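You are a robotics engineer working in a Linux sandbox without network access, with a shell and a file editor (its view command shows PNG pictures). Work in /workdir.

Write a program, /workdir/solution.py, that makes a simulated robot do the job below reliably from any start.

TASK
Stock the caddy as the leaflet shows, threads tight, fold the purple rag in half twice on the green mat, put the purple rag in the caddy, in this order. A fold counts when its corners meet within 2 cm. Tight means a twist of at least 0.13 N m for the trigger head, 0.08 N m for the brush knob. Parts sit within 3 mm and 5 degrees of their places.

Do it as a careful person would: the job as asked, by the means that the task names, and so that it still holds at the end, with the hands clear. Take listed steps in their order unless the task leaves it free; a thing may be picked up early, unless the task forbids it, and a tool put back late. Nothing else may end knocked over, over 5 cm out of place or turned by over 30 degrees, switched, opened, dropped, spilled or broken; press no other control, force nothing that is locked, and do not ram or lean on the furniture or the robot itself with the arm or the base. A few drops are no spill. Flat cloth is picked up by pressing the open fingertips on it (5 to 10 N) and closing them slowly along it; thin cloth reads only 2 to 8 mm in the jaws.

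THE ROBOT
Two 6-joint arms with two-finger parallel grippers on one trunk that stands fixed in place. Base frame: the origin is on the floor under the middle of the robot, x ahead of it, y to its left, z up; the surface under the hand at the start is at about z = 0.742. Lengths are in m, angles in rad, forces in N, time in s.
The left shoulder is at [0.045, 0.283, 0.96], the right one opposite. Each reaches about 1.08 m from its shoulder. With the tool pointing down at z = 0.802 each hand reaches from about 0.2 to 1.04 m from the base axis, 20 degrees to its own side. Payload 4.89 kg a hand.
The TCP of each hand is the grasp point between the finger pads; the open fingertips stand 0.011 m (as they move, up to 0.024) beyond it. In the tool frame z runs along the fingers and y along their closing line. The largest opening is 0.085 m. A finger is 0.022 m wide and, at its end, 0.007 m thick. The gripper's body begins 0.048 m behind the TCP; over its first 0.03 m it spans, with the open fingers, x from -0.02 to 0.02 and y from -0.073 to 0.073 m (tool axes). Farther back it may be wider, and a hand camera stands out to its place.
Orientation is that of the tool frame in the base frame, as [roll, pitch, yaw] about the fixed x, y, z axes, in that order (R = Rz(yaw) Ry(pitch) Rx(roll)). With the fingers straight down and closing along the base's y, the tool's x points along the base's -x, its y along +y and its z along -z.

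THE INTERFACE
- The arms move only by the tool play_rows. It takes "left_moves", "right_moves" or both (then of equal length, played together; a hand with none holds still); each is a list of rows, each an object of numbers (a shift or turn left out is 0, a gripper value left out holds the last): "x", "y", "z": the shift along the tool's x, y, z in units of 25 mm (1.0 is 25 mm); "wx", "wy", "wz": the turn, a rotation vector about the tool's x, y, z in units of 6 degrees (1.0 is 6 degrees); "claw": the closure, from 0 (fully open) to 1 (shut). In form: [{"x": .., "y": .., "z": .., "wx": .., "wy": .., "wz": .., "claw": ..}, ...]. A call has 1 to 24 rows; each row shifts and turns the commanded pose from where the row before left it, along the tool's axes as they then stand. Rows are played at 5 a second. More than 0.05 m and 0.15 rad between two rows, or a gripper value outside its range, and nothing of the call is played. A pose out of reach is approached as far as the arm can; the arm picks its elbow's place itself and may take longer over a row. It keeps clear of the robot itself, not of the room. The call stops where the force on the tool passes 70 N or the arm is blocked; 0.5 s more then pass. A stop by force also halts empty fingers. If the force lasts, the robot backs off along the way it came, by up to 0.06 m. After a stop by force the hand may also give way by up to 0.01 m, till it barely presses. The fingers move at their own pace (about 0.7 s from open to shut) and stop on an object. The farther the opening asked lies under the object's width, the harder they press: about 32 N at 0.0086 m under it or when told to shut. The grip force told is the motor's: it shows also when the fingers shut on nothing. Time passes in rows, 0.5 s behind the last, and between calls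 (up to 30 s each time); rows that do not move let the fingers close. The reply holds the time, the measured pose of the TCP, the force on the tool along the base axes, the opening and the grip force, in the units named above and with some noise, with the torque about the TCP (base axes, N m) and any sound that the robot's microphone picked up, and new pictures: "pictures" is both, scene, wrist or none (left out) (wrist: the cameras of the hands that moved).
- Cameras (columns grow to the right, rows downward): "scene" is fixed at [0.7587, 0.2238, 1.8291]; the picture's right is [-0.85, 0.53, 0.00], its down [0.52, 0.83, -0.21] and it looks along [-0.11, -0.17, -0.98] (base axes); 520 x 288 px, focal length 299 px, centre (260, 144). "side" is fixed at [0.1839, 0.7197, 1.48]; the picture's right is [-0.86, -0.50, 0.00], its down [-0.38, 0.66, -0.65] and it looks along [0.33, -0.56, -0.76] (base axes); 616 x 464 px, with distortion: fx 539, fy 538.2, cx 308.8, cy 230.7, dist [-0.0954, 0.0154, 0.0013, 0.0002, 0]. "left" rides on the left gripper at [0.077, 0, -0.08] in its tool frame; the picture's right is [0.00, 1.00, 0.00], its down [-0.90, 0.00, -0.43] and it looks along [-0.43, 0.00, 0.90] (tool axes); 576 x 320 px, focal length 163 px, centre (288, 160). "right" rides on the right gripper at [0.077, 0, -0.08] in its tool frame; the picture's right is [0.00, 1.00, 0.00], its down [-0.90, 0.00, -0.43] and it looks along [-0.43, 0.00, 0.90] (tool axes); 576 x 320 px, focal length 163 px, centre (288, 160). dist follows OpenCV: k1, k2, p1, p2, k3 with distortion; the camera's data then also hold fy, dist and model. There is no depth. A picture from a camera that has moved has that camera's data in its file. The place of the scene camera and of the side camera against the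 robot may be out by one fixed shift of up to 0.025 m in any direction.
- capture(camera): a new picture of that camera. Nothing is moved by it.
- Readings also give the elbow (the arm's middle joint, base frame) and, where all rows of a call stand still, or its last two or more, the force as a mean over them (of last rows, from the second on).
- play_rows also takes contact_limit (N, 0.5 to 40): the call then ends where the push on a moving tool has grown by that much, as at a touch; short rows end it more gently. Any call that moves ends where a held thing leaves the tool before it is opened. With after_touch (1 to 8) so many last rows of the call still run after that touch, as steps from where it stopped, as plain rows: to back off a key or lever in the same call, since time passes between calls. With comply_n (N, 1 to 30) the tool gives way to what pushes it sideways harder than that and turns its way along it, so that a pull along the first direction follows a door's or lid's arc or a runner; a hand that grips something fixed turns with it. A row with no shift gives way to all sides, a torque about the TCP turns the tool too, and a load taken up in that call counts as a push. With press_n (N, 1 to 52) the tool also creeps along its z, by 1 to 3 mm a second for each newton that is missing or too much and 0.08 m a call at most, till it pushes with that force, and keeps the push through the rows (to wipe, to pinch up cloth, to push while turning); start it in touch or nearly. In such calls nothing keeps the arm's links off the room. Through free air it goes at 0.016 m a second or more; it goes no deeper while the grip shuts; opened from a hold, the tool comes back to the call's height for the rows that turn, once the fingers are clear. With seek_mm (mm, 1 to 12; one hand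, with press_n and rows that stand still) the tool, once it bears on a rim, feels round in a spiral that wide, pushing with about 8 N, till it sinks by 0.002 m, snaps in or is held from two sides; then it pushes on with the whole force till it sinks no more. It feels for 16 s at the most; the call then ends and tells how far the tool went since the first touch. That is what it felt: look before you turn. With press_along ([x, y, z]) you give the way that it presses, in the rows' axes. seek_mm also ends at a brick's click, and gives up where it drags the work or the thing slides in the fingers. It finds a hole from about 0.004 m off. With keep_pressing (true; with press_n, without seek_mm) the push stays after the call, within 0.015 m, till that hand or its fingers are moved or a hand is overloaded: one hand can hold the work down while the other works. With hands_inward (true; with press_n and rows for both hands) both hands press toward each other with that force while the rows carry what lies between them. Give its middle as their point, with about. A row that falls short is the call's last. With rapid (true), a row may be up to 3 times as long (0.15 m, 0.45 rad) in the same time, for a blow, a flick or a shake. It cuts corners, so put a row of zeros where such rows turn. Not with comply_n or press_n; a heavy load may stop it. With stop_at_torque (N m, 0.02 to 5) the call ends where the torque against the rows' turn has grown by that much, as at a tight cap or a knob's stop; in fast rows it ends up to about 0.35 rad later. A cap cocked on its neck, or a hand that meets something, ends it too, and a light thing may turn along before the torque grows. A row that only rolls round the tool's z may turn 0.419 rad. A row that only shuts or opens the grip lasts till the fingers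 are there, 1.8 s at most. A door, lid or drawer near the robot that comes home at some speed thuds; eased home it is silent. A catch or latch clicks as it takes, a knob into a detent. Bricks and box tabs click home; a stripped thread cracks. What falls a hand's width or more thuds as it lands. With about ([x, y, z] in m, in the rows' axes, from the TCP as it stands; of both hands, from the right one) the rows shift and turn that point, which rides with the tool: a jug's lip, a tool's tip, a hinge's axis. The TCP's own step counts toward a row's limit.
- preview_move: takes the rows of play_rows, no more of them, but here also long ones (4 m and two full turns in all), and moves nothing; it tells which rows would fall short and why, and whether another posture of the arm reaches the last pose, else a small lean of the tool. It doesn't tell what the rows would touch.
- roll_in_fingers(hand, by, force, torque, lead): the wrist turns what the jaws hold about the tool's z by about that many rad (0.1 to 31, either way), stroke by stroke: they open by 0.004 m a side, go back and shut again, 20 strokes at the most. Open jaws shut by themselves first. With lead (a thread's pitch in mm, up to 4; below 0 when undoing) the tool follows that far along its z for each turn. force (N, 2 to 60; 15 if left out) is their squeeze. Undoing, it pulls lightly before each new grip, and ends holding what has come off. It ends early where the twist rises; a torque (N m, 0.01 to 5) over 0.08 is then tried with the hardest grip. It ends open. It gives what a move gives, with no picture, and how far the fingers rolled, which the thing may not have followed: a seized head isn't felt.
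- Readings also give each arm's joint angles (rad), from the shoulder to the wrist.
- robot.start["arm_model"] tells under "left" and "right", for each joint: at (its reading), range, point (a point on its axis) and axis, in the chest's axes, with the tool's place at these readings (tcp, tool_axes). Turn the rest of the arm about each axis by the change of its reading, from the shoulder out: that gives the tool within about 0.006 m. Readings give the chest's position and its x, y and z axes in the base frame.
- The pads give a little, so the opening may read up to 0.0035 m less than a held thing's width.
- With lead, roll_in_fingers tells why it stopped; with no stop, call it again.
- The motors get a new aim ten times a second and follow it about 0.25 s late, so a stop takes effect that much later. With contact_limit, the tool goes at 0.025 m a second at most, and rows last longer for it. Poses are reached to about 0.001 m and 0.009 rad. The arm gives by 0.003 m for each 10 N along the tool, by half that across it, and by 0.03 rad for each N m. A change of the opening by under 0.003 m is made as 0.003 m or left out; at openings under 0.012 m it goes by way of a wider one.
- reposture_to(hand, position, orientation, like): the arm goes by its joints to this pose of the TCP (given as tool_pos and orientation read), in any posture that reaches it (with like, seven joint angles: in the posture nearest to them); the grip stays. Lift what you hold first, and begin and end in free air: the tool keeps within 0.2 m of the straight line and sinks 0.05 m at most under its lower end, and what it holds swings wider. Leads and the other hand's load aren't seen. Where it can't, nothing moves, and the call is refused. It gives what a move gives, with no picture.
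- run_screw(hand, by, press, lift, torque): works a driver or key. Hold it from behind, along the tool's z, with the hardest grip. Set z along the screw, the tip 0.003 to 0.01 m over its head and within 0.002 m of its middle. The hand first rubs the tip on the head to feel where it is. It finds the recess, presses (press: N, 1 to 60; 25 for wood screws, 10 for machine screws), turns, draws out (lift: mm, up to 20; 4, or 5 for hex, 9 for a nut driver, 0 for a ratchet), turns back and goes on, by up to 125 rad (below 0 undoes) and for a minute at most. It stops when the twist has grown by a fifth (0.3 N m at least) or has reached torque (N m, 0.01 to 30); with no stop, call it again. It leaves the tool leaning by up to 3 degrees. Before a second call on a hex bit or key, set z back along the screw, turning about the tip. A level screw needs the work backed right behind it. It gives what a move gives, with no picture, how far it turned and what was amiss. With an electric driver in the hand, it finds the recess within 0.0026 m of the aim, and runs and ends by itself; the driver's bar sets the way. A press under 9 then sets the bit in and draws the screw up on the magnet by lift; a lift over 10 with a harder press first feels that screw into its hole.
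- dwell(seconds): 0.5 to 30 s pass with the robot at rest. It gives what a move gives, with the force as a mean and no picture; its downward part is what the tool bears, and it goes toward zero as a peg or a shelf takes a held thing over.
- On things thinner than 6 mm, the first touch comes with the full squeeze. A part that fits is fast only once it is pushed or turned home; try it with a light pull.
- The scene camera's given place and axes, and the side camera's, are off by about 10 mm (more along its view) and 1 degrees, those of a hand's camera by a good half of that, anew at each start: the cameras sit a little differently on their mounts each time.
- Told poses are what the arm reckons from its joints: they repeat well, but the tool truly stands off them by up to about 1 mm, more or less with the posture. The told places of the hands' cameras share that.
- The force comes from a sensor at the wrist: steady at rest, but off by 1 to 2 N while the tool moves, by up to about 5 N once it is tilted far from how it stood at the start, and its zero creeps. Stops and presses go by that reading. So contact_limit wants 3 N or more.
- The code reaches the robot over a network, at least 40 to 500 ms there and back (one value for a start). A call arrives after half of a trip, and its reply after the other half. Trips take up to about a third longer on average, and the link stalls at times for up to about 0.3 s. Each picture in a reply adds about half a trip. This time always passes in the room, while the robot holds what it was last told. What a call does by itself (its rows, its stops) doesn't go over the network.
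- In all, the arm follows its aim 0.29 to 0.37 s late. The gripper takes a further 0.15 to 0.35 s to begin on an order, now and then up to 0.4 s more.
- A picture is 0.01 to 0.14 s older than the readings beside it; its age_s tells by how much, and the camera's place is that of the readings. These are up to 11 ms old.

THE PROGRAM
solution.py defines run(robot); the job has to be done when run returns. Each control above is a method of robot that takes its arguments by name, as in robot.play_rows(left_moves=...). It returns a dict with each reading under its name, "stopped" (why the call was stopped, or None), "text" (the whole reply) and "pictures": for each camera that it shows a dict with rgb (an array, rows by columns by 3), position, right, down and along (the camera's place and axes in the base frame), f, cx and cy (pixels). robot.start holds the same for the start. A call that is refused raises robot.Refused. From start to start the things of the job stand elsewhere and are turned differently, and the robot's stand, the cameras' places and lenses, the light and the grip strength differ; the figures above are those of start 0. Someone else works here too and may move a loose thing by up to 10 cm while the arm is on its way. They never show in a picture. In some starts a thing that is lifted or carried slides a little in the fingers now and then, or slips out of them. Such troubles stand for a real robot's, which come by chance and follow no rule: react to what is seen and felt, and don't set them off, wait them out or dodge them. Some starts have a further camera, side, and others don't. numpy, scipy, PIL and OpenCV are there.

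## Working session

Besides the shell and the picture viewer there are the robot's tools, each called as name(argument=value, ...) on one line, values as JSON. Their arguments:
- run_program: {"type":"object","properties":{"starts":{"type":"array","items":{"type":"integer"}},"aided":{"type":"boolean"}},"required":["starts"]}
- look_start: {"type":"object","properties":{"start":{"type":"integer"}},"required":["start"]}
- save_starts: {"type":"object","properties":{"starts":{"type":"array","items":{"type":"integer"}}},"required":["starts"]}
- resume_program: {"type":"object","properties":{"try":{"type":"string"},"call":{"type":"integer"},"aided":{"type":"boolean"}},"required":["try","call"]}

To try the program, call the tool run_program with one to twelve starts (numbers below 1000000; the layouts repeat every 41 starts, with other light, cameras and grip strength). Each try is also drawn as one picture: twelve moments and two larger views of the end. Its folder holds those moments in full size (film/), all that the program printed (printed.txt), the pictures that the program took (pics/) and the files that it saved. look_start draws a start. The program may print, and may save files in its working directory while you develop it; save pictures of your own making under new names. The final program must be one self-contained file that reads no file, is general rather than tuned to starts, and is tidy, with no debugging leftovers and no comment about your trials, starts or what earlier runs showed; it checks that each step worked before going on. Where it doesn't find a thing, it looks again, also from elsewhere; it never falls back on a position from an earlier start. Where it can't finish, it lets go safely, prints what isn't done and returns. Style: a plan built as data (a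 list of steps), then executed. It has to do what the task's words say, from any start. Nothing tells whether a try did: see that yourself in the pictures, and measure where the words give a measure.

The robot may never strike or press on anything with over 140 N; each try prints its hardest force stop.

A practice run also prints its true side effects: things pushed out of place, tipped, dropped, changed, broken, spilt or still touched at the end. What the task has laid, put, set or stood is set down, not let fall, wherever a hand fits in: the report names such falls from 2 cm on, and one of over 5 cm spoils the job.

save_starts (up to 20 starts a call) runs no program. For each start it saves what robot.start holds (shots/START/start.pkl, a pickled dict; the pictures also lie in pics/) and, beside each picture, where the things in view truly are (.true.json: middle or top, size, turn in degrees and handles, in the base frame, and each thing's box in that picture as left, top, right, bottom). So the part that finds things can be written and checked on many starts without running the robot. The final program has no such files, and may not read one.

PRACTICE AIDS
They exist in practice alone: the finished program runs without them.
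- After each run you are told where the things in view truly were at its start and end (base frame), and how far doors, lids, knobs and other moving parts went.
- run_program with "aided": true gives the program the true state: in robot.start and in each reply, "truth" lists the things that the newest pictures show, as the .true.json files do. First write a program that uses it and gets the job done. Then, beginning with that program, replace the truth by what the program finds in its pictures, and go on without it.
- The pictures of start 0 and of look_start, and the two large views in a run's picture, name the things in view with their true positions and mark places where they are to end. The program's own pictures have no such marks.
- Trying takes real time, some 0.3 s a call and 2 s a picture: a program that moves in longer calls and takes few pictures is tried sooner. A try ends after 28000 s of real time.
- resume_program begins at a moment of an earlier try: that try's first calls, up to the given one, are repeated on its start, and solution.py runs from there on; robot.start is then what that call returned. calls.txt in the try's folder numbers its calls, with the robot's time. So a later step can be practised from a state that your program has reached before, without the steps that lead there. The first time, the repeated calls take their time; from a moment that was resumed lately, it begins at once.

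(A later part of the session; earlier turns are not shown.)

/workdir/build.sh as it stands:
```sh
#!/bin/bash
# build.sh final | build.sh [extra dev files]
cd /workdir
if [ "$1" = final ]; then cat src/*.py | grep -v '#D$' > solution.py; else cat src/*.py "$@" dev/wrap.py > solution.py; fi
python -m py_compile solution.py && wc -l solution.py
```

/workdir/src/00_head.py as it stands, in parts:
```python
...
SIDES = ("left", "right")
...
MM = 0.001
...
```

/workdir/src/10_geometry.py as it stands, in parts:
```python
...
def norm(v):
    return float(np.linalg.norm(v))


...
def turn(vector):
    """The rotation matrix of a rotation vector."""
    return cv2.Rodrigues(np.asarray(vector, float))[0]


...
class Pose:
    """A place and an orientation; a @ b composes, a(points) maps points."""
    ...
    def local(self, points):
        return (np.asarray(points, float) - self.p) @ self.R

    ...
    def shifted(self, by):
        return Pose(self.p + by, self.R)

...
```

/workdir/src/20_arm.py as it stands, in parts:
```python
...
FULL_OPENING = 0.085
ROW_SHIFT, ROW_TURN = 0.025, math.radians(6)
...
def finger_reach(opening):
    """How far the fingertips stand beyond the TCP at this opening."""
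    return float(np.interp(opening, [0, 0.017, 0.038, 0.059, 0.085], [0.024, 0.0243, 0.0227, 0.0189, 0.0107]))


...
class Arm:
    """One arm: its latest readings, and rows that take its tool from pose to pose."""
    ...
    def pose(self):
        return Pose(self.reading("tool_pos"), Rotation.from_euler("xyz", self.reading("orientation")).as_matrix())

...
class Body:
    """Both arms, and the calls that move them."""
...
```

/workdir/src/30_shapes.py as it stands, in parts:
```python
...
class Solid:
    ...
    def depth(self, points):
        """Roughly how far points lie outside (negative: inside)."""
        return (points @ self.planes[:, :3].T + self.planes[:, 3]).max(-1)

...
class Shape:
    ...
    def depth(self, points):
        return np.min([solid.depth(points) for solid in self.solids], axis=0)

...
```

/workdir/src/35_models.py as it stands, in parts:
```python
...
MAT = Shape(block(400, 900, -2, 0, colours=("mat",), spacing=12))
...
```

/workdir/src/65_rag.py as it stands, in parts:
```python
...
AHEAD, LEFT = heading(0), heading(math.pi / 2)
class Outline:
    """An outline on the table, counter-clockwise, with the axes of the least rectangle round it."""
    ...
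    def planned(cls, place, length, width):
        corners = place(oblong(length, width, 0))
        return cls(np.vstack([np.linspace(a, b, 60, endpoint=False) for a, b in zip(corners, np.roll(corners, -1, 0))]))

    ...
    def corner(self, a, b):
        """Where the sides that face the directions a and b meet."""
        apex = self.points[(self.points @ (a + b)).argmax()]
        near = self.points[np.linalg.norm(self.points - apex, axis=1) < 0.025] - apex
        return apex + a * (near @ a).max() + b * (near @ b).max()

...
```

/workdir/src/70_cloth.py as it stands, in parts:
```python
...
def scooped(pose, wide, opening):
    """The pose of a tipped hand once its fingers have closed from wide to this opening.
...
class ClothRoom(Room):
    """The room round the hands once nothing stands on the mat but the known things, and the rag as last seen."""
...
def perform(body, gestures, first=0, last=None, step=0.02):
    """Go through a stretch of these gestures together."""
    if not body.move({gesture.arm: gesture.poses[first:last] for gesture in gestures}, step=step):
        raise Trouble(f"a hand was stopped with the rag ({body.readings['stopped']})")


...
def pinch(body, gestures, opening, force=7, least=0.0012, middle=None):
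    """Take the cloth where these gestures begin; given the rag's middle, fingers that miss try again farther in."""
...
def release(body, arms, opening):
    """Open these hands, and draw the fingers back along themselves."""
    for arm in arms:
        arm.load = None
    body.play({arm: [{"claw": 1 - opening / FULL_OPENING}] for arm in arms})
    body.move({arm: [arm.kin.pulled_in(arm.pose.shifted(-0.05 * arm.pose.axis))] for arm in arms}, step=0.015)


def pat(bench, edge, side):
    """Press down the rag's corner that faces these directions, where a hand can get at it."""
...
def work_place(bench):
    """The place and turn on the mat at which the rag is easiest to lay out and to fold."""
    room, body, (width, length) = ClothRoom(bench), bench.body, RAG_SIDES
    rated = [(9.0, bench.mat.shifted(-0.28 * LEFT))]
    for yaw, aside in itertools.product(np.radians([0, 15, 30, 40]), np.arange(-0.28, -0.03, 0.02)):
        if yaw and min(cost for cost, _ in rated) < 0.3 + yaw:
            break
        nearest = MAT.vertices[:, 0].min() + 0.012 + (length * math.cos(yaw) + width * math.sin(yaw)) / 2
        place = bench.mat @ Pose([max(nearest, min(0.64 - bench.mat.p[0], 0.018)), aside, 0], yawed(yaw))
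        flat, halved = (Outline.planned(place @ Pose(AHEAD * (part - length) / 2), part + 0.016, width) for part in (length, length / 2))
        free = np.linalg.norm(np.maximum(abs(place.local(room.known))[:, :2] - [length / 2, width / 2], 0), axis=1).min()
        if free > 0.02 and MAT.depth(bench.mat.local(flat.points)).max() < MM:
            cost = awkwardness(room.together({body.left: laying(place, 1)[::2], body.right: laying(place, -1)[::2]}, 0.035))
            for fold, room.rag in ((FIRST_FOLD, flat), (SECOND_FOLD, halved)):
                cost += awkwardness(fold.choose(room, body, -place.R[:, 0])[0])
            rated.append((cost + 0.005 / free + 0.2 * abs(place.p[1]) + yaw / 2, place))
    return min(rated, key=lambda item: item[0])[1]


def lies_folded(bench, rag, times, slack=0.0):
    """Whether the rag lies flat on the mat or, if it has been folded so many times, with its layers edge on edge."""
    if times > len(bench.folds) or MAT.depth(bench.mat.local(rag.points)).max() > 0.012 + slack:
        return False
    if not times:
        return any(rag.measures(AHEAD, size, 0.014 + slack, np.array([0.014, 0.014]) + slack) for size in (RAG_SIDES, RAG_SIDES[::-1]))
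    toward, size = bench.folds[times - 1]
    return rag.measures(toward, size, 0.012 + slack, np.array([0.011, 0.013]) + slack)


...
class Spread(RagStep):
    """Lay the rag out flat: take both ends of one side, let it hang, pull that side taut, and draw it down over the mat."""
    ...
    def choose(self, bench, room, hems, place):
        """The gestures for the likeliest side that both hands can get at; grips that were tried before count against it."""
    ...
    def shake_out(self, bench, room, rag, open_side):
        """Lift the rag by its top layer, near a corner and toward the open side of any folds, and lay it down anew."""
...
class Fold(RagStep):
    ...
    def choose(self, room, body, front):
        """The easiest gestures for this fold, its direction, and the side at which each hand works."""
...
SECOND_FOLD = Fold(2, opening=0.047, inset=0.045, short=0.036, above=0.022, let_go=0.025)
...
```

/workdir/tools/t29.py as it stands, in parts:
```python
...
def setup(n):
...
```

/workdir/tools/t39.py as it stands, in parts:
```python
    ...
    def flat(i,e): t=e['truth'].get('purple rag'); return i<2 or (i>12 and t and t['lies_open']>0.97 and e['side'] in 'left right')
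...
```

```bash
cd /workdir; export OMP_NUM_THREADS=1 OPENBLAS_NUM_THREADS=1; python - <<'EOF'
def sub(path, old, new):
    s=open(path).read(); assert s.count(old)==1,(path,old,s.count(old)); open(path,'w').write(s.replace(old,new))
C='src/70_cloth.py'
sub(C,"np.radians([0, 15, 30, 40])","np.radians([0, 15, 28])")
sub(C,"nearest = MAT.vertices[:, 0].min() + 0.012 + (length * math.cos(yaw) + width * math.sin(yaw)) / 2","nearest = min(-0.003, MAT.vertices[:, 0].min() + 0.012 + (length * math.cos(yaw) + width * math.sin(yaw)) / 2)")
sub(C,"MAT.depth(bench.mat.local(flat.points)).max() < MM","MAT.depth(bench.mat.local(flat.points)).max() < 0.005")
sub(C,".max() > 0.012 + slack:\n        return False\n    if not times",".max() > 0.018 + slack:\n        return False\n    if not times")
EOF
./build.sh; python tools/t29.py 5 19; cat > tools/t45.py <<'EOF'
# dry run of gather / pat / shake_out with a mock robot
exec(open('tools/t29.py').read().split("from multiprocessing")[0])
bench,rag,M,t=setup(7); room=ClothRoom(bench); P=work_place(bench); room.rag=bench.rag=half=Outline.planned(P@Pose([-.07,0,0]),.15,.276)
g,tw,sides=SECOND_FOLD.choose(room,b,-AHEAD); goal=g[0].poses[0]; print(half.corner(-tw,-AHEAD))
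for o in (.047,.035,.02,.012,0):
    p=scooped(goal,.047,o); w=max(o,.009); print(o,p.p.round(4),round(180-math.degrees(p.tilt)),[p([0,s*(w+.007)/2,finger_reach(w)]).round(4).tolist() for s in (1,-1)])
print([p([0,0,.024]).round(3).tolist() for p in g[0].poses[:3]])
def call(self,name,**k):
    for s in SIDES:
        arm=getattr(self,s)
        for r in k.get(s+'_moves',[]):
            sh=np.array([r.get(a,0) for a in 'xyz'])*ROW_SHIFT; w=np.array([r.get(a,0) for a in ('wx','wy','wz')])*ROW_TURN
            assert norm(sh)<=.05 and norm(w)<=.15 and 0<=r.get('claw',0)<=1,r
            p=arm.pose@Pose(sh,turn(w)); self.readings[s+'_tool_pos']=p.p; self.readings[s+'_orientation']=Rotation.from_matrix(p.R).as_euler('xyz')
            if 'claw' in r: self.readings[s+'_width']=max(.005,(1-r['claw'])*FULL_OPENING)
    self.readings['stopped']=None; print(name,len(k.get('left_moves',[])),len(k.get('right_moves',[])),[x for x in k if 'moves' not in x],end='; '); return self.readings
Body.call=call; Arm.look=lambda self:None
pinch(b,g,.047); perform(b,g,1); release(b,[g[0].arm],.025); print()
bench.rag=q=Outline.planned((P@Pose([-.07,0,0])).shifted(tw*.067),.15,.142); pat(bench,tw,-AHEAD); print()
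Spread().shake_out(bench,ClothRoom(bench),q,tw-AHEAD); print(bench.misses[-1].p,q.corner(tw,-AHEAD))
EOF
python tools/t45.py
```

```text
2463 solution.py
 5 mat 0.75 -0.11 cad 0.15  -90 place -0.00 -0.20 28 | sp NONE | f1 l180/6~4 r0/3~0 | f2 r0/6~0 1 | st l0/9~0 l0/12~0 9s
19 mat 0.75 -0.01 cad 0.22  176 place -0.04 -0.16  0 | sp NONE | f1 l0/6~3 r0/3~0 | f2 r0/6~0 1 | st l0/9~0 l0/12~0 7s
[ 0.473 -0.288  0.742]
0.047 [ 0.518  -0.2734  0.7659] 6 [[0.518, -0.2444, 0.7476], [0.518, -0.2982, 0.7422]]
0.035 [ 0.518  -0.2682  0.7676] 7 [[0.518, -0.2444, 0.7476], [0.518, -0.2861, 0.7422]]
0.02 [ 0.518  -0.2625  0.7685] 12 [[0.518, -0.2444, 0.7476], [0.518, -0.2709, 0.7422]]
0.012 [ 0.518  -0.2586  0.7694] 12 [[0.518, -0.2444, 0.7476], [0.518, -0.263, 0.7438]]
0 [ 0.518  -0.2572  0.7697] 12 [[0.518, -0.2444, 0.7476], [0.518, -0.2601, 0.7444]]
[[0.518, -0.271, 0.742], [0.518, -0.249, 0.766], [0.518, -0.238, 0.788]]
play_rows 0 1 []; play_rows 0 23 []; play_rows 0 11 ['contact_limit']; play_rows 0 13 ['press_n', 'press_along']; play_rows 0 24 []; play_rows 0 1 []; play_rows 0 4 []; 
play_rows 0 23 []; play_rows 1 0 []; play_rows 23 0 []; play_rows 10 0 ['contact_limit']; play_rows 4 0 []; 
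play_rows 1 0 []; play_rows 15 0 []; play_rows 10 0 ['contact_limit']; play_rows 13 0 ['press_n', 'press_along']; play_rows 9 0 []; play_rows 10 0 []; play_rows 24 0 []; play_rows 2 0 []; play_rows 1 0 []; play_rows 4 0 []; [ 0.5039 -0.0468  0.766 ] [ 0.473 -0.012  0.742]
```

run_program(starts=[292,298,299,300,303,305,306,307,309,312,320,325], aided=true)

```text
start 292: the program ran to its end; ended at 1710 s after 741 calls; force stops 0; side effects: ck cover on the floor; picture: runs/030_start292/film.png
truly, at the start (base frame, m): square bottle middle [0.822, -0.472, 0.806], turned 113.0 degrees; dip tube middle [0.65, 0.3, 0.814], turned -90.0 degrees; seat brush middle [0.788, -0.351, 0.765], turned 158.0 degrees; roller handle middle [0.847, 0.196, 0.818], turned -89.0 degrees; lint roll middle [0.704, -0.449, 0.78], turned 83.0 degrees; roll cover middle [0.679, -0.285, 0.78], turned 37.0 degrees; trigger head middle [0.737, 0.3, 0.783], turned 0.0 degrees; brush knob middle [0.617, -0.113, 0.755], turned 151.0 degrees; purple rag middle [0.799, -0.168, 0.761], its own corners [[0.771, -0.161, 0.744], [0.737, -0.248, 0.78], [0.766, -0.275, 0.744], [0.914, -0.141, 0.744]], 37% lying open; green mat top [0.75, -0.11, 0.742], turned 90.0 degrees; caddy top [0.646, 0.044, 0.747], turned 90.0 degrees; caddy middle [0.688, 0.044, 0.766], turned -90.0 degrees; vent cap middle [0.625, 0.455, 0.753], turned -90.0 degrees; red lead middle [0.669, -0.644, 0.743]; tank lid middle [0.735, 0.43, 0.756], turned -90.0 degrees
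truly, at the end (base frame, m): square bottle middle [0.788, 0.11, 0.811], turned 91.0 degrees; dip tube middle [0.788, 0.11, 0.819], turned -93.0 degrees; seat brush middle [0.788, 0.039, 0.77], turned 89.0 degrees; roller handle middle [0.847, 0.196, 0.818], turned -89.0 degrees; lint roll middle [0.757, -0.511, 0.762], turned -78.0 degrees; roll cover middle [-0.622, -0.556, 0.023], turned -78.0 degrees; trigger head middle [0.765, 0.179, 0.765], turned 32.0 degrees; brush knob middle [0.788, 0.039, 0.794], turned 136.0 degrees; purple rag middle [0.614, -0.425, 0.747], its own corners [[0.548, -0.397, 0.672], [0.546, -0.544, 0.744], [0.804, -0.436, 0.761], [0.545, -0.497, 0.769]], 44% lying open; green mat top [0.75, -0.11, 0.742], turned 90.0 degrees; caddy top [0.645, 0.044, 0.747], turned 90.0 degrees; torch middle [0.974, -0.65, 0.883], turned -90.0 degrees; red plug middle [0.784, -0.621, 0.747], turned 90.0 degrees; red plug middle [0.784, -0.667, 0.747], turned 90.0 degrees; red lead middle [0.669, -0.644, 0.743]; blue plug middle [0.784, -0.713, 0.747], turned 90.0 degrees
truly, parts that move: light switch rocker turns from -7 (shut) to 7 (open) degrees: 7 at the start, 7 to 7 on the way, 7 at the end
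screw on the trigger head: the trigger head slipped from the left hand
screw on the trigger head: no hand can get at the trigger head
screw on the trigger head: no hand can get at the trigger head
screw on the trigger head: no hand can get at the trigger head
screw on the brush knob: the brush knob doesn't get tight
spread the rag on the mat: the rag doesn't lie flat
spread the rag on the mat: the rag is not to be found
spread the rag on the mat: the rag doesn't lie flat
spread the rag on the mat: the rag doesn't lie flat
ures"][self.side], self)
                ~~~~~~~~~~~~~~^^^^^^^^^^^^^^^^^^^^^^^^^^^^^
  File "solution.py", line 2420, in logged
    if time.time()-D.t0>CAP or D.calls>2500: raise RuntimeError('dev cap')
                                             ^^^^^^^^^^^^^^^^^^^^^^^^^^^^^
RuntimeError: dev cap

start 298: the program ran to its end; ended at 1742 s after 582 calls; force stops 0; side effects: ck rag is still touched; picture: runs/030_start298/film.png
truly, at the start (base frame, m): square bottle middle [0.813, -0.493, 0.806], turned -86.0 degrees; dip tube middle [0.6, 0.35, 0.814], turned -90.0 degrees; seat brush middle [0.6, -0.045, 0.765], turned -144.0 degrees; roller handle middle [0.879, 0.231, 0.818], turned -75.0 degrees; lint roll middle [0.666, -0.259, 0.78], turned 11.0 degrees; roll cover middle [0.776, -0.381, 0.78], turned 178.0 degrees; trigger head middle [0.959, 0.297, 0.755], turned 47.0 degrees; brush knob middle [0.69, -0.347, 0.755], turned 79.0 degrees; purple rag middle [0.738, -0.128, 0.758], its own corners [[0.705, -0.11, 0.744], [0.669, -0.193, 0.782], [0.705, -0.242, 0.744], [0.886, -0.075, 0.745]], 42% lying open; green mat top [0.7, -0.06, 0.742], turned 90.0 degrees; caddy top [0.717, 0.192, 0.747], turned -91.0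 degrees; caddy middle [0.675, 0.193, 0.766], turned 89.0 degrees; tank lid middle [0.685, 0.48, 0.756], turned -90.0 degrees; waste tank middle [0.81, 0.48, 0.79], turned -90.0 degrees; vent cap middle [0.575, 0.505, 0.753], turned -90.0 degrees; brush nozzle middle [0.795, 0.565, 0.791], turned 0.0 degrees
truly, at the end (base frame, m): square bottle middle [0.573, 0.129, 0.811], turned -91.0 degrees; dip tube middle [0.573, 0.128, 0.819], turned -137.0 degrees; seat brush middle [0.575, 0.2, 0.77], turned 89.0 degrees; roller handle middle [0.879, 0.231, 0.818], turned -75.0 degrees; lint roll middle [0.717, -0.301, 0.762], turned 82.0 degrees; roll cover middle [0.881, -0.439, 0.765], turned -74.0 degrees; trigger head middle [0.597, -0.21, 0.757], turned 78.0 degrees; brush knob middle [0.537, -0.408, 0.756], turned 173.0 degrees; purple rag middle [0.68, -0.353, 0.762], its own corners [[0.621, -0.311, 0.746], [0.557, -0.41, 0.778], [0.601, -0.356, 0.778], [0.855, -0.332, 0.773]], 33% lying open; green mat top [0.7, -0.06, 0.742], turned 90.0 degrees; caddy top [0.717, 0.192, 0.747], turned -91.0 degrees; red lead middle [0.619, -0.594, 0.743]; red plug middle [0.734, -0.571, 0.747], turned 90.0 degrees; red plug middle [0.734, -0.617, 0.747], turned 90.0 degrees; blue lead middle [0.619, -0.686, 0.743]; blue plug middle [0.734, -0.663, 0.747], turned 90.0 degrees
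screw on the trigger head: the trigger head doesn't come within reach of its place
screw on the trigger head: no hand can get at the trigger head
screw on the trigger head: the trigger head doesn't come within reach of its place
screw on the trigger head: no hand can get at the trigger head
spread the rag on the mat: the rag doesn't lie flat
spread the rag on the mat: the rag doesn't lie flat
spread the rag on the mat: the rag slipped from the right hand
spread the rag on the mat: the rag doesn't lie flat
oves, **options)["stopped"]
              ~~~~~~~~~^^^^^^^^^^^^^^^^^^^^^^^^^^^^^^^^^
  File "solution.py", line 2420, in logged
    if time.time()-D.t0>CAP or D.calls>2500: raise RuntimeError('dev cap')
                                             ^^^^^^^^^^^^^^^^^^^^^^^^^^^^^
RuntimeError: dev cap

start 299: the program ran to its end; ended at 1852 s after 829 calls; force stops 0; side effects: ck rag is still touched; picture: runs/030_start299/film.png
truly, at the start (base frame, m): square bottle middle [0.625, -0.316, 0.806], turned -144.0 degrees; dip tube middle [0.45, 0.4, 0.814], turned -90.0 degrees; seat brush middle [0.491, -0.304, 0.765], turned -26.0 degrees; roller handle middle [0.597, 0.508, 0.765], turned 176.0 degrees; lint roll middle [0.422, -0.419, 0.78], turned 152.0 degrees; roll cover middle [0.405, -0.341, 0.78], turned 80.0 degrees; trigger head middle [0.744, 0.43, 0.775], turned 118.0 degrees; brush knob middle [0.397, -0.209, 0.755], turned -130.0 degrees; purple rag middle [0.601, -0.098, 0.758], its own corners [[0.572, -0.081, 0.744], [0.509, -0.143, 0.779], [0.545, -0.205, 0.744], [0.756, -0.065, 0.744]], 42% lying open; green mat top [0.55, -0.01, 0.742], turned 90.0 degrees; caddy top [0.546, 0.221, 0.747], turned 105.0 degrees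; caddy middle [0.587, 0.231, 0.766], turned -75.0 degrees; torch middle [0.774, -0.55, 0.883], turned -90.0 degrees; waste tank middle [0.662, 0.53, 0.79], turned -89.0 degrees; red plug middle [0.584, -0.521, 0.747], turned 90.0 degrees; red plug middle [0.584, -0.567, 0.747], turned 90.0 degrees
truly, at the end (base frame, m): square bottle middle [0.669, 0.32, 0.811], turned -78.0 degrees; dip tube middle [0.669, 0.32, 0.819], turned -102.0 degrees; seat brush middle [0.686, 0.251, 0.77], turned -77.0 degrees; roller handle middle [0.703, 0.188, 0.823], turned -147.0 degrees; lint roll middle [0.702, 0.188, 0.865], turned -106.0 degrees; roll cover middle [0.702, 0.187, 0.867], turned 134.0 degrees; trigger head middle [0.664, 0.337, 0.894], turned -74.0 degrees; brush knob middle [0.686, 0.251, 0.794], turned 32.0 degrees; purple rag middle [0.566, -0.169, 0.777], its own corners [[0.581, -0.032, 0.819], [0.597, -0.309, 0.818], [0.49, -0.312, 0.747], [0.47, -0.035, 0.745]], 48% lying open; green mat top [0.55, -0.01, 0.742], turned 90.0 degrees; caddy top [0.547, 0.221, 0.747], turned 104.0 degrees; red plug middle [0.584, -0.521, 0.747], turned 90.0 degrees; red plug middle [0.584, -0.567, 0.747], turned 90.0 degrees; red lead middle [0.469, -0.544, 0.743]; caddy middle [0.587, 0.231, 0.766], turned -76.0 degrees; torch middle [0.774, -0.55, 0.883], turned -90.0 degrees
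screw on the brush knob: the brush knob doesn't get tight
fold the rag the first time: the corners don't meet
fold the rag the first time: the rag no longer lies ready
spread the rag on the mat: the rag doesn't lie flat
ures"][self.side], self)
                ~~~~~~~~~~~~~~^^^^^^^^^^^^^^^^^^^^^^^^^^^^^
  File "solution.py", line 2420, in logged
    if time.time()-D.t0>CAP or D.calls>2500: raise RuntimeError('dev cap')
                                             ^^^^^^^^^^^^^^^^^^^^^^^^^^^^^
RuntimeError: dev cap

start 300: the program ran to its end; ended at 1715 s after 661 calls; force stops 0; side effects: none; picture: runs/030_start300/film.png
truly, at the start (base frame, m): square bottle middle [0.653, -0.154, 0.806], turned 74.0 degrees; dip tube middle [0.45, 0.45, 0.814], turned -90.0 degrees; seat brush middle [0.542, -0.276, 0.765], turned 25.0 degrees; roller handle middle [0.637, 0.201, 0.818], turned -11.0 degrees; lint roll middle [0.405, -0.098, 0.78], turned -6.0 degrees; roll cover middle [0.68, -0.339, 0.78], turned -125.0 degrees; trigger head middle [0.648, 0.312, 0.775], turned -67.0 degrees; brush knob middle [0.615, -0.275, 0.755], turned 101.0 degrees; purple rag middle [0.599, -0.018, 0.761], its own corners [[0.571, -0.011, 0.744], [0.537, -0.099, 0.78], [0.565, -0.125, 0.744], [0.714, 0.009, 0.744]], 37% lying open; green mat top [0.55, 0.04, 0.742], turned 90.0 degrees; caddy top [0.476, 0.291, 0.747], turned 6.0 degrees; torch middle [0.774, -0.5, 0.883], turned -90.0 degrees; waste tank middle [0.66, 0.58, 0.79], turned -90.0 degrees; radio middle [0.774, -0.59, 0.89], turned -90.0 degrees; red plug middle [0.584, -0.471, 0.747], turned 90.0 degrees; caddy middle [0.481, 0.249, 0.766], turned -174.0 degrees
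truly, at the end (base frame, m): square bottle middle [0.556, 0.155, 0.811], turned 94.0 degrees; dip tube middle [0.557, 0.156, 0.819], turned -104.0 degrees; seat brush middle [0.485, 0.148, 0.77], turned 5.0 degrees; roller handle middle [0.421, 0.141, 0.823], turned -81.0 degrees; lint roll middle [0.421, 0.14, 0.865], turned 17.0 degrees; roll cover middle [0.421, 0.141, 0.867], turned -78.0 degrees; trigger head middle [0.574, 0.157, 0.894], turned -174.0 degrees; brush knob middle [0.485, 0.148, 0.794], turned 125.0 degrees; purple rag middle [0.597, -0.146, 0.745], its own corners [[0.474, 0.011, 0.745], [0.436, -0.266, 0.744], [0.721, -0.297, 0.757], [0.743, -0.021, 0.744]], 98% lying open; green mat top [0.55, 0.04, 0.742], turned 90.0 degrees; caddy top [0.476, 0.291, 0.747], turned 6.0 degrees; vent cap middle [0.425, 0.605, 0.753], turned -90.0 degrees; blue lead middle [0.469, -0.586, 0.743]; red lead middle [0.469, -0.494, 0.743]; foam filter middle [0.455, 0.695, 0.751], turned -90.0 degrees; yellow lead middle [0.469, -0.678, 0.743]
put in the brush: the brush slipped from the right hand
put in the roll cover: the roll cover slipped from the right hand
fold the rag the first time: the corners don't meet
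fold the rag the first time: the rag no longer lies ready
spread the rag on the mat: the rag doesn't lie flat
fold the rag the first time: the corners don't meet
fold the rag the first time: the rag no longer lies ready
fold the rag the first time: the left hand didn't get hold of the rag
not done: fold the rag the first time; fold the rag the second time; put the rag in the caddy

start 303: the program ran to its end; ended at 1487 s after 606 calls; force stops 0; side effects: none; picture: runs/030_start303/film.png
truly, at the start (base frame, m): square bottle middle [0.628, -0.122, 0.806], turned -9.0 degrees; dip tube middle [0.65, 0.35, 0.814], turned -90.0 degrees; seat brush middle [0.604, -0.201, 0.765], turned -106.0 degrees; roller handle middle [0.945, 0.038, 0.818], turned 55.0 degrees; lint roll middle [0.814, -0.346, 0.78], turned -13.0 degrees; roll cover middle [0.655, -0.286, 0.78], turned 77.0 degrees; trigger head middle [0.941, 0.275, 0.775], turned 122.0 degrees; brush knob middle [0.863, -0.411, 0.755], turned -161.0 degrees; purple rag middle [0.807, -0.129, 0.758], its own corners [[0.774, -0.117, 0.744], [0.744, -0.207, 0.782], [0.772, -0.243, 0.744], [0.927, -0.079, 0.744]], 41% lying open; green mat top [0.75, -0.06, 0.742], turned 90.0 degrees; caddy top [0.693, 0.185, 0.747], turned 90.0 degrees; caddy middle [0.735, 0.185, 0.766], turned -90.0 degrees
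truly, at the end (base frame, m): square bottle middle [0.837, 0.247, 0.811], turned -2.0 degrees; dip tube middle [0.837, 0.247, 0.819], turned -39.0 degrees; seat brush middle [0.836, 0.176, 0.77], turned 88.0 degrees; roller handle middle [0.835, 0.111, 0.823], turned 7.0 degrees; lint roll middle [0.835, 0.111, 0.865], turned -5.0 degrees; roll cover middle [0.836, 0.112, 0.867], turned 117.0 degrees; trigger head middle [0.836, 0.265, 0.894], turned -87.0 degrees; brush knob middle [0.836, 0.176, 0.794], turned -174.0 degrees; purple rag middle [0.715, -0.139, 0.744], its own corners [[0.86, -0.001, 0.753], [0.863, -0.276, 0.754], [0.57, -0.281, 0.744], [0.567, -0.003, 0.744]], 100% lying open; green mat top [0.75, -0.06, 0.742], turned 90.0 degrees; caddy top [0.693, 0.183, 0.747], turned 89.0 degrees; vent cap middle [0.625, 0.505, 0.753], turned -90.0 degrees; motor cover middle [0.655, 0.685, 0.794], turned -90.0 degrees; foam filter middle [0.655, 0.595, 0.751], turned -90.0 degrees; red lead middle [0.669, -0.594, 0.743]
truly, parts that move: light switch rocker turns from -7 (shut) to 7 (open) degrees: 7 at the start, 7 to 7 on the way, 7 at the end
put in the bottle: the bottle slipped from the left hand
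put in the roller handle: the roller handle slipped from the left hand
fold the rag the first time: the corners don't meet
fold the rag the first time: the rag no longer lies ready
fold the rag the first time: the left hand didn't get hold of the rag
fold the rag the first time: the left hand didn't get hold of the rag
fold the rag the first time: the hands can't get at the rag's edge
not done: fold the rag the first time; fold the rag the second time; put the rag in the caddy

start 305: the program ran to its end; ended at 1182 s after 431 calls; force stops 0; side effects: none; picture: runs/030_start305/film.png
truly, at the start (base frame, m): square bottle middle [0.437, 0.043, 0.806], turned 91.0 degrees; dip tube middle [0.45, 0.45, 0.814], turned -90.0 degrees; seat brush middle [0.655, -0.283, 0.765], turned 85.0 degrees; roller handle middle [0.805, 0.21, 0.795], turned -54.0 degrees; lint roll middle [0.408, -0.257, 0.78], turned 75.0 degrees; roll cover middle [0.618, -0.21, 0.78], turned -117.0 degrees; trigger head middle [0.515, 0.467, 0.783], turned -178.0 degrees; brush knob middle [0.537, -0.287, 0.755], turned -29.0 degrees; purple rag middle [0.599, -0.018, 0.761], its own corners [[0.571, -0.011, 0.744], [0.537, -0.099, 0.78], [0.565, -0.125, 0.744], [0.714, 0.009, 0.744]], 37% lying open; green mat top [0.55, 0.04, 0.742], turned 90.0 degrees; caddy top [0.559, 0.277, 0.747], turned -66.0 degrees; caddy middle [0.521, 0.26, 0.766], turned 114.0 degrees; waste tank middle [0.66, 0.58, 0.79], turned -90.0 degrees; tank lid middle [0.535, 0.58, 0.756], turned -90.0 degrees; brush nozzle middle [0.645, 0.665, 0.791], turned 0.0 degrees; chair kit leaflet middle [0.91, 0.129, 0.873], turned -94.0 degrees
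truly, at the end (base frame, m): square bottle middle [0.459, 0.161, 0.811], turned 112.0 degrees; dip tube middle [0.459, 0.16, 0.819], turned -100.0 degrees; seat brush middle [0.431, 0.226, 0.77], turned -68.0 degrees; roller handle middle [0.405, 0.285, 0.823], turned 23.0 degrees; lint roll middle [0.405, 0.286, 0.865], turned 134.0 degrees; roll cover middle [0.406, 0.286, 0.867], turned -54.0 degrees; trigger head middle [0.466, 0.145, 0.894], turned 115.0 degrees; brush knob middle [0.431, 0.226, 0.794], turned -40.0 degrees; purple rag middle [0.553, 0.269, 0.764], its own corners [[0.493, 0.326, 0.749], [0.494, 0.317, 0.769], [0.48, 0.331, 0.761], [0.476, 0.325, 0.749]], 22% lying open; green mat top [0.55, 0.04, 0.742], turned 90.0 degrees; caddy top [0.564, 0.278, 0.747], turned -67.0 degrees; vent cap middle [0.425, 0.605, 0.753], turned -90.0 degrees; blue lead middle [0.469, -0.586, 0.743]; red lead middle [0.469, -0.494, 0.743]; foam filter middle [0.455, 0.695, 0.751], turned -90.0 degrees; tank lid middle [0.535, 0.58, 0.756], turned -90.0 degrees
the job is done

start 306: the program ran to its end; ended at 1610 s after 631 calls; force stops 0; side effects: none; picture: runs/030_start306/film.png
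truly, at the start (base frame, m): square bottle middle [0.703, -0.357, 0.806], turned -12.0 degrees; dip tube middle [0.65, 0.4, 0.814], turned -90.0 degrees; seat brush middle [0.816, -0.355, 0.765], turned 85.0 degrees; roller handle middle [0.868, 0.263, 0.818], turned -178.0 degrees; lint roll middle [0.661, -0.135, 0.78], turned 178.0 degrees; roll cover middle [0.74, -0.243, 0.78], turned -16.0 degrees; trigger head middle [0.89, 0.07, 0.775], turned 5.0 degrees; brush knob middle [0.634, -0.021, 0.755], turned -13.0 degrees; purple rag middle [0.799, -0.068, 0.761], its own corners [[0.771, -0.061, 0.744], [0.737, -0.148, 0.78], [0.766, -0.175, 0.744], [0.914, -0.041, 0.744]], 37% lying open; green mat top [0.75, -0.01, 0.742], turned 90.0 degrees; caddy top [0.724, 0.254, 0.747], turned -4.0 degrees; caddy middle [0.721, 0.212, 0.766], turned 176.0 degrees; red plug middle [0.784, -0.521, 0.747], turned 90.0 degrees; red lead middle [0.669, -0.544, 0.743]; red plug middle [0.784, -0.567, 0.747], turned 90.0 degrees; torch middle [0.974, -0.55, 0.883], turned -90.0 degrees
truly, at the end (base frame, m): square bottle middle [0.778, 0.107, 0.811], turned -6.0 degrees; dip tube middle [0.779, 0.107, 0.819], turned -130.0 degrees; seat brush middle [0.707, 0.112, 0.77], turned 175.0 degrees; roller handle middle [0.642, 0.116, 0.823], turned 171.0 degrees; lint roll middle [0.642, 0.117, 0.865], turned -153.0 degrees; roll cover middle [0.643, 0.117, 0.867], turned 0.0 degrees; trigger head middle [0.796, 0.105, 0.894], turned 176.0 degrees; brush knob middle [0.707, 0.112, 0.794], turned 6.0 degrees; purple rag middle [0.651, -0.165, 0.749], its own corners [[0.656, -0.039, 0.756], [0.637, -0.308, 0.758], [0.577, -0.291, 0.744], [0.607, -0.015, 0.744]], 46% lying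 open; green mat top [0.75, -0.01, 0.742], turned 90.0 degrees; caddy top [0.723, 0.254, 0.747], turned -4.0 degrees; vent cap middle [0.625, 0.555, 0.753], turned -90.0 degrees; motor cover middle [0.655, 0.735, 0.794], turned -90.0 degrees; foam filter middle [0.655, 0.645, 0.751], turned -90.0 degrees; red lead middle [0.669, -0.544, 0.743]; blue lead middle [0.669, -0.636, 0.743]
screw on the trigger head: the trigger head doesn't go into its place
fold the rag the first time: the corners don't meet
fold the rag the first time: the rag no longer lies ready
fold the rag the first time: the corners don't meet
fold the rag the first time: the rag no longer lies ready
fold the rag the first time: the corners don't meet
not done: fold the rag the first time; fold the rag the second time; put the rag in the caddy

start 307: the program ran to its end; ended at 1739 s after 718 calls; force stops 0; side effects: ck rag is still touched; picture: runs/030_start307/film.png
truly, at the start (base frame, m): square bottle middle [0.831, -0.186, 0.806], turned -16.0 degrees; dip tube middle [0.55, 0.45, 0.814], turned -90.0 degrees; seat brush middle [0.551, -0.33, 0.765], turned 39.0 degrees; roller handle middle [0.718, 0.521, 0.812], turned 30.0 degrees; lint roll middle [0.538, -0.196, 0.78], turned 28.0 degrees; roll cover middle [0.703, -0.221, 0.78], turned -173.0 degrees; trigger head middle [0.625, 0.516, 0.756], turned -173.0 degrees; brush knob middle [0.501, 0.009, 0.755], turned -32.0 degrees; purple rag middle [0.699, -0.018, 0.761], its own corners [[0.671, -0.012, 0.744], [0.636, -0.099, 0.78], [0.665, -0.125, 0.744], [0.814, 0.009, 0.744]], 37% lying open; green mat top [0.65, 0.04, 0.742], turned 90.0 degrees; caddy top [0.645, 0.219, 0.747], turned 93.0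 degrees; caddy middle [0.687, 0.221, 0.766], turned -87.0 degrees; red lead middle [0.569, -0.494, 0.743]; red plug middle [0.684, -0.471, 0.747], turned 90.0 degrees; red plug middle [0.684, -0.517, 0.747], turned 90.0 degrees; tank lid middle [0.634, 0.581, 0.756], turned -94.0 degrees
truly, at the end (base frame, m): square bottle middle [0.781, 0.292, 0.811], turned 3.0 degrees; dip tube middle [0.782, 0.292, 0.819], turned -111.0 degrees; seat brush middle [0.785, 0.22, 0.77], turned -88.0 degrees; roller handle middle [0.718, 0.521, 0.812], turned 30.0 degrees; lint roll middle [0.591, -0.216, 0.762], turned 76.0 degrees; roll cover middle [0.723, -0.229, 0.765], turned -93.0 degrees; trigger head middle [0.78, 0.31, 0.894], turned -86.0 degrees; brush knob middle [0.794, 0.249, 0.789], turned -13.0 degrees; purple rag middle [0.684, -0.236, 0.756], its own corners [[0.543, -0.128, 0.744], [0.555, -0.357, 0.744], [0.807, -0.367, 0.756], [0.779, -0.109, 0.768]], 76% lying open; green mat top [0.65, 0.04, 0.742], turned 90.0 degrees; caddy top [0.641, 0.22, 0.747], turned 92.0 degrees; red plug middle [0.684, -0.471, 0.747], turned 90.0 degrees; torch middle [0.874, -0.5, 0.883], turned -90.0 degrees; red plug middle [0.684, -0.517, 0.747], turned 90.0 degrees; blue plug middle [0.684, -0.563, 0.747], turned 90.0 degrees; radio middle [0.874, -0.59, 0.89], turned -90.0 degrees
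truly, parts that move: light switch rocker turns from -7 (shut) to 7 (open) degrees: 7 at the start, 7 to 7 on the way, 7 at the end
screw on the trigger head: no hand can get at the trigger head
screw on the brush knob: the brush knob doesn't go into its place
screw on the brush knob: the brush knob doesn't go into its place
screw on the brush knob: the brush knob slipped from the right hand
screw on the brush knob: the brush knob doesn't go into its place
spread the rag on the mat: the rag doesn't lie flat
spread the rag on the mat: the right hand didn't get hold of the rag
spread the rag on the mat: the rag doesn't lie flat
oves, **options)["stopped"]
              ~~~~~~~~~^^^^^^^^^^^^^^^^^^^^^^^^^^^^^^^^^
  File "solution.py", line 2420, in logged
    if time.time()-D.t0>CAP or D.calls>2500: raise RuntimeError('dev cap')
                                             ^^^^^^^^^^^^^^^^^^^^^^^^^^^^^
RuntimeError: dev cap

start 309: the program ran to its end; ended at 1593 s after 629 calls; force stops 0; side effects: none; picture: runs/030_start309/film.png
truly, at the start (base frame, m): square bottle middle [0.534, -0.231, 0.806], turned 107.0 degrees; dip tube middle [0.55, 0.5, 0.814], turned -90.0 degrees; seat brush middle [0.743, -0.267, 0.765], turned -177.0 degrees; roller handle middle [0.952, 0.567, 0.76], turned 98.0 degrees; lint roll middle [0.695, -0.341, 0.78], turned -89.0 degrees; roll cover middle [0.627, -0.288, 0.78], turned -121.0 degrees; trigger head middle [0.729, 0.564, 0.755], turned 177.0 degrees; brush knob middle [0.562, 0.067, 0.755], turned -99.0 degrees; purple rag middle [0.685, -0.008, 0.759], its own corners [[0.651, 0.009, 0.744], [0.609, -0.072, 0.782], [0.65, -0.122, 0.744], [0.815, 0.034, 0.744]], 41% lying open; green mat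 top [0.65, 0.09, 0.742], turned 90.0 degrees; caddy top [0.643, 0.32, 0.747], turned 66.0 degrees; caddy middle [0.681, 0.303, 0.766], turned -114.0 degrees; red plug middle [0.684, -0.421, 0.747], turned 90.0 degrees; red lead middle [0.569, -0.444, 0.743]; red plug middle [0.684, -0.467, 0.747], turned 90.0 degrees; torch middle [0.874, -0.45, 0.883], turned -90.0 degrees
truly, at the end (base frame, m): square bottle middle [0.8, 0.323, 0.811], turned 155.0 degrees; dip tube middle [0.8, 0.323, 0.819], turned -103.0 degrees; seat brush middle [0.771, 0.258, 0.77], turned -115.0 degrees; roller handle middle [0.745, 0.199, 0.823], turned 132.0 degrees; lint roll middle [0.744, 0.198, 0.865], turned -40.0 degrees; roll cover middle [0.744, 0.199, 0.867], turned -100.0 degrees; trigger head middle [0.807, 0.339, 0.894], turned -113.0 degrees; brush knob middle [0.771, 0.258, 0.794], turned -2.0 degrees; purple rag middle [0.624, -0.192, 0.749], its own corners [[0.513, -0.091, 0.744], [0.626, -0.343, 0.744], [0.695, -0.304, 0.766], [0.572, -0.062, 0.756]], 43% lying open; green mat top [0.65, 0.09, 0.742], turned 90.0 degrees; caddy top [0.642, 0.321, 0.747], turned 66.0 degrees; vent cap middle [0.525, 0.655, 0.753], turned -90.0 degrees; blue lead middle [0.569, -0.536, 0.743]; yellow lead middle [0.569, -0.628, 0.743]; red lead middle [0.569, -0.444, 0.743]; foam filter middle [0.555, 0.745, 0.751], turned -90.0 degrees
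truly, parts that move: light switch rocker turns from -7 (shut) to 7 (open) degrees: 7 at the start, 7 to 7 on the way, 7 at the end
screw on the trigger head: no hand can get at the trigger head
fold the rag the first time: the corners don't meet
fold the rag the first time: the rag no longer lies ready
fold the rag the first time: the right hand didn't get hold of the rag
fold the rag the first time: the right hand didn't get hold of the rag
fold the rag the first time: the corners don't meet
not done: fold the rag the first time; fold the rag the second time; put the rag in the caddy

start 312: the program ran to its end; ended at 1886 s after 658 calls; force stops 0; side effects: none; picture: runs/030_start312/film.png
truly, at the start (base frame, m): square bottle middle [0.787, -0.279, 0.806], turned 59.0 degrees; dip tube middle [0.6, 0.4, 0.814], turned -90.0 degrees; seat brush middle [0.587, -0.287, 0.765], turned -66.0 degrees; roller handle middle [0.954, 0.126, 0.796], turned 161.0 degrees; lint roll middle [0.547, -0.153, 0.78], turned -103.0 degrees; roll cover middle [0.635, -0.149, 0.78], turned -95.0 degrees; trigger head middle [0.673, 0.462, 0.755], turned 114.0 degrees; brush knob middle [0.622, -0.384, 0.755], turned 5.0 degrees; purple rag middle [0.761, -0.089, 0.758], its own corners [[0.727, -0.084, 0.744], [0.708, -0.19, 0.759], [0.748, -0.208, 0.744], [0.86, -0.049, 0.744]], 42% lying open; green mat top [0.7, -0.01, 0.742], turned 90.0 degrees; caddy top [0.706, 0.247, 0.747], turned 13.0 degrees; caddy middle [0.716, 0.206, 0.766], turned -167.0 degrees; vent cap middle [0.575, 0.555, 0.753], turned -90.0 degrees; tank lid middle [0.685, 0.53, 0.756], turned -90.0 degrees
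truly, at the end (base frame, m): square bottle middle [0.804, 0.121, 0.811], turned 103.0 degrees; dip tube middle [0.804, 0.122, 0.819], turned -83.0 degrees; seat brush middle [0.735, 0.106, 0.77], turned -168.0 degrees; roller handle middle [0.954, 0.126, 0.796], turned 161.0 degrees; lint roll middle [0.547, -0.153, 0.78], turned -103.0 degrees; roll cover middle [0.636, -0.149, 0.78], turned -95.0 degrees; trigger head middle [0.52, 0.038, 0.757], turned 42.0 degrees; brush knob middle [0.735, 0.106, 0.794], turned 66.0 degrees; purple rag middle [0.612, -0.328, 0.753], its own corners [[0.788, -0.234, 0.746], [0.566, -0.254, 0.75], [0.454, -0.359, 0.725], [0.522, -0.266, 0.744]], 42% lying open; green mat top [0.7, -0.01, 0.742], turned 90.0 degrees; caddy top [0.707, 0.246, 0.747], turned 13.0 degrees; red lead middle [0.619, -0.544, 0.743]; red plug middle [0.734, -0.521, 0.747], turned 90.0 degrees; red plug middle [0.734, -0.567, 0.747], turned 90.0 degrees; torch middle [0.924, -0.55, 0.883], turned -90.0 degrees; blue lead middle [0.619, -0.636, 0.743]
truly, parts that move: light switch rocker turns from -7 (shut) to 7 (open) degrees: 7 at the start, 7 to 7 on the way, 7 at the end
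screw on the trigger head: no hand can get at the trigger head
screw on the trigger head: the trigger head doesn't come within reach of its place
screw on the trigger head: no hand can get at the trigger head
screw on the trigger head: the trigger head slipped from the left hand
fold the rag the first time: the hands can't get at the rag's edge
fold the rag the first time: the hands can't get at the rag's edge
spread the rag on the mat: the rag doesn't lie flat
spread the rag on the mat: the rag doesn't lie flat
ures"][self.side], self)
                ~~~~~~~~~~~~~~^^^^^^^^^^^^^^^^^^^^^^^^^^^^^
  File "solution.py", line 2420, in logged
    if time.time()-D.t0>CAP or D.calls>2500: raise RuntimeError('dev cap')
                                             ^^^^^^^^^^^^^^^^^^^^^^^^^^^^^
RuntimeError: dev cap

start 320: the program ran to its end; ended at 1720 s after 763 calls; force stops 0; side effects: none; picture: runs/030_start320/film.png
truly, at the start (base frame, m): square bottle middle [0.785, -0.365, 0.806], turned -60.0 degrees; dip tube middle [0.6, 0.3, 0.814], turned -90.0 degrees; seat brush middle [0.576, -0.338, 0.765], turned 139.0 degrees; roller handle middle [0.878, 0.322, 0.818], turned 93.0 degrees; lint roll middle [0.858, -0.281, 0.78], turned 123.0 degrees; roll cover middle [0.591, -0.453, 0.78], turned -58.0 degrees; trigger head middle [0.723, 0.301, 0.784], turned -4.0 degrees; brush knob middle [0.742, -0.467, 0.755], turned -12.0 degrees; purple rag middle [0.738, -0.203, 0.757], its own corners [[0.709, -0.182, 0.744], [0.668, -0.272, 0.779], [0.688, -0.316, 0.744], [0.892, -0.154, 0.746]], 43% lying open; green mat top [0.7, -0.11, 0.742], turned 90.0 degrees; caddy top [0.692, 0.118, 0.747], turned 72.0 degrees; caddy middle [0.732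, 0.105, 0.766], turned -108.0 degrees; tank lid middle [0.685, 0.43, 0.756], turned -90.0 degrees; vent cap middle [0.575, 0.455, 0.753], turned -90.0 degrees
truly, at the end (base frame, m): square bottle middle [0.845, 0.138, 0.811], turned -18.0 degrees; dip tube middle [0.845, 0.138, 0.819], turned -45.0 degrees; seat brush middle [0.823, 0.071, 0.77], turned -109.0 degrees; roller handle middle [0.803, 0.009, 0.823], turned 70.0 degrees; lint roll middle [0.803, 0.009, 0.865], turned 127.0 degrees; roll cover middle [0.803, 0.008, 0.867], turned -1.0 degrees; trigger head middle [0.85, 0.155, 0.894], turned -106.0 degrees; brush knob middle [0.823, 0.071, 0.794], turned 170.0 degrees; purple rag middle [0.673, 0.112, 0.762], its own corners [[0.657, 0.175, 0.749], [0.656, 0.2, 0.76], [0.665, 0.217, 0.749], [0.658, 0.206, 0.749]], 26% lying open; green mat top [0.7, -0.11, 0.742], turned 90.0 degrees; caddy top [0.689, 0.12, 0.747], turned 72.0 degrees; motor cover middle [0.605, 0.635, 0.794], turned -90.0 degrees; vent cap middle [0.575, 0.455, 0.753], turned -90.0 degrees; foam filter middle [0.605, 0.545, 0.751], turned -90.0 degrees; red lead middle [0.619, -0.644, 0.743]; blue lead middle [0.619, -0.736, 0.743]
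put in the brush: the brush doesn't go into its place
screw on the brush knob: the brush knob doesn't go into its place
screw on the brush knob: the brush knob doesn't go into its place
the job is done

start 325: the program ran to its end; ended at 2696 s after 1211 calls; force stops 0; side effects: none; picture: runs/030_start325/film.png
truly, at the start (base frame, m): square bottle middle [0.715, -0.426, 0.806], turned -53.0 degrees; dip tube middle [0.5, 0.35, 0.814], turned -90.0 degrees; seat brush middle [0.479, -0.184, 0.765], turned 20.0 degrees; roller handle middle [0.767, 0.379, 0.818], turned 129.0 degrees; lint roll middle [0.485, -0.096, 0.78], turned -147.0 degrees; roll cover middle [0.541, -0.445, 0.78], turned 160.0 degrees; trigger head middle [0.575, 0.435, 0.761], turned -13.0 degrees; purple rag middle [0.662, -0.156, 0.759], its own corners [[0.632, -0.144, 0.744], [0.57, -0.206, 0.777], [0.631, -0.275, 0.744], [0.791, -0.125, 0.744]], 41% lying open; green mat top [0.6, -0.06, 0.742], turned 90.0 degrees; caddy top [0.549, 0.118, 0.747], turned 115.0 degrees; caddy middle [0.587, 0.136, 0.766], turned -65.0 degrees; red plug middle [0.634, -0.571, 0.747], turned 90.0 degrees; red lead middle [0.519, -0.594, 0.743]; torch middle [0.824, -0.6, 0.883], turned -90.0 degrees; red plug middle [0.634, -0.617, 0.747], turned 90.0 degrees; tank lid middle [0.585, 0.48, 0.756], turned -90.0 degrees
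truly, at the end (base frame, m): square bottle middle [0.648, 0.237, 0.811], turned 23.0 degrees; dip tube middle [0.648, 0.237, 0.819], turned -72.0 degrees; seat brush middle [0.678, 0.173, 0.77], turned 115.0 degrees; roller handle middle [0.767, 0.379, 0.818], turned 129.0 degrees; lint roll middle [0.485, -0.096, 0.78], turned -147.0 degrees; roll cover middle [0.541, -0.445, 0.78], turned 160.0 degrees; trigger head middle [0.641, 0.253, 0.894], turned -65.0 degrees; purple rag middle [0.662, -0.156, 0.759], its own corners [[0.632, -0.144, 0.744], [0.57, -0.206, 0.777], [0.631, -0.275, 0.744], [0.791, -0.125, 0.744]], 41% lying open; green mat top [0.6, -0.06, 0.742], turned 90.0 degrees; caddy top [0.547, 0.116, 0.747], turned 115.0 degrees; red plug middle [0.637, -0.572, 0.747], turned 91.0 degrees; red plug middle [0.639, -0.614, 0.748], turned 84.0 degrees; blue plug middle [0.634, -0.663, 0.747], turned 90.0 degrees; red lead middle [0.523, -0.592, 0.743]; blue plug middle [0.634, -0.709, 0.747], turned 90.0 degrees; blue lead middle [0.519, -0.686, 0.743]
screw on the brush knob: the brush knob doesn't come within reach of its place
screw on the brush knob: the brush knob doesn't come within reach of its place
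screw on the brush knob: the brush knob doesn't come within reach of its place
ures"][self.side], self)
                ~~~~~~~~~~~~~~^^^^^^^^^^^^^^^^^^^^^^^^^^^^^
  File "solution.py", line 2420, in logged
    if time.time()-D.t0>CAP or D.calls>2500: raise RuntimeError('dev cap')
                                             ^^^^^^^^^^^^^^^^^^^^^^^^^^^^^
RuntimeError: dev cap
```

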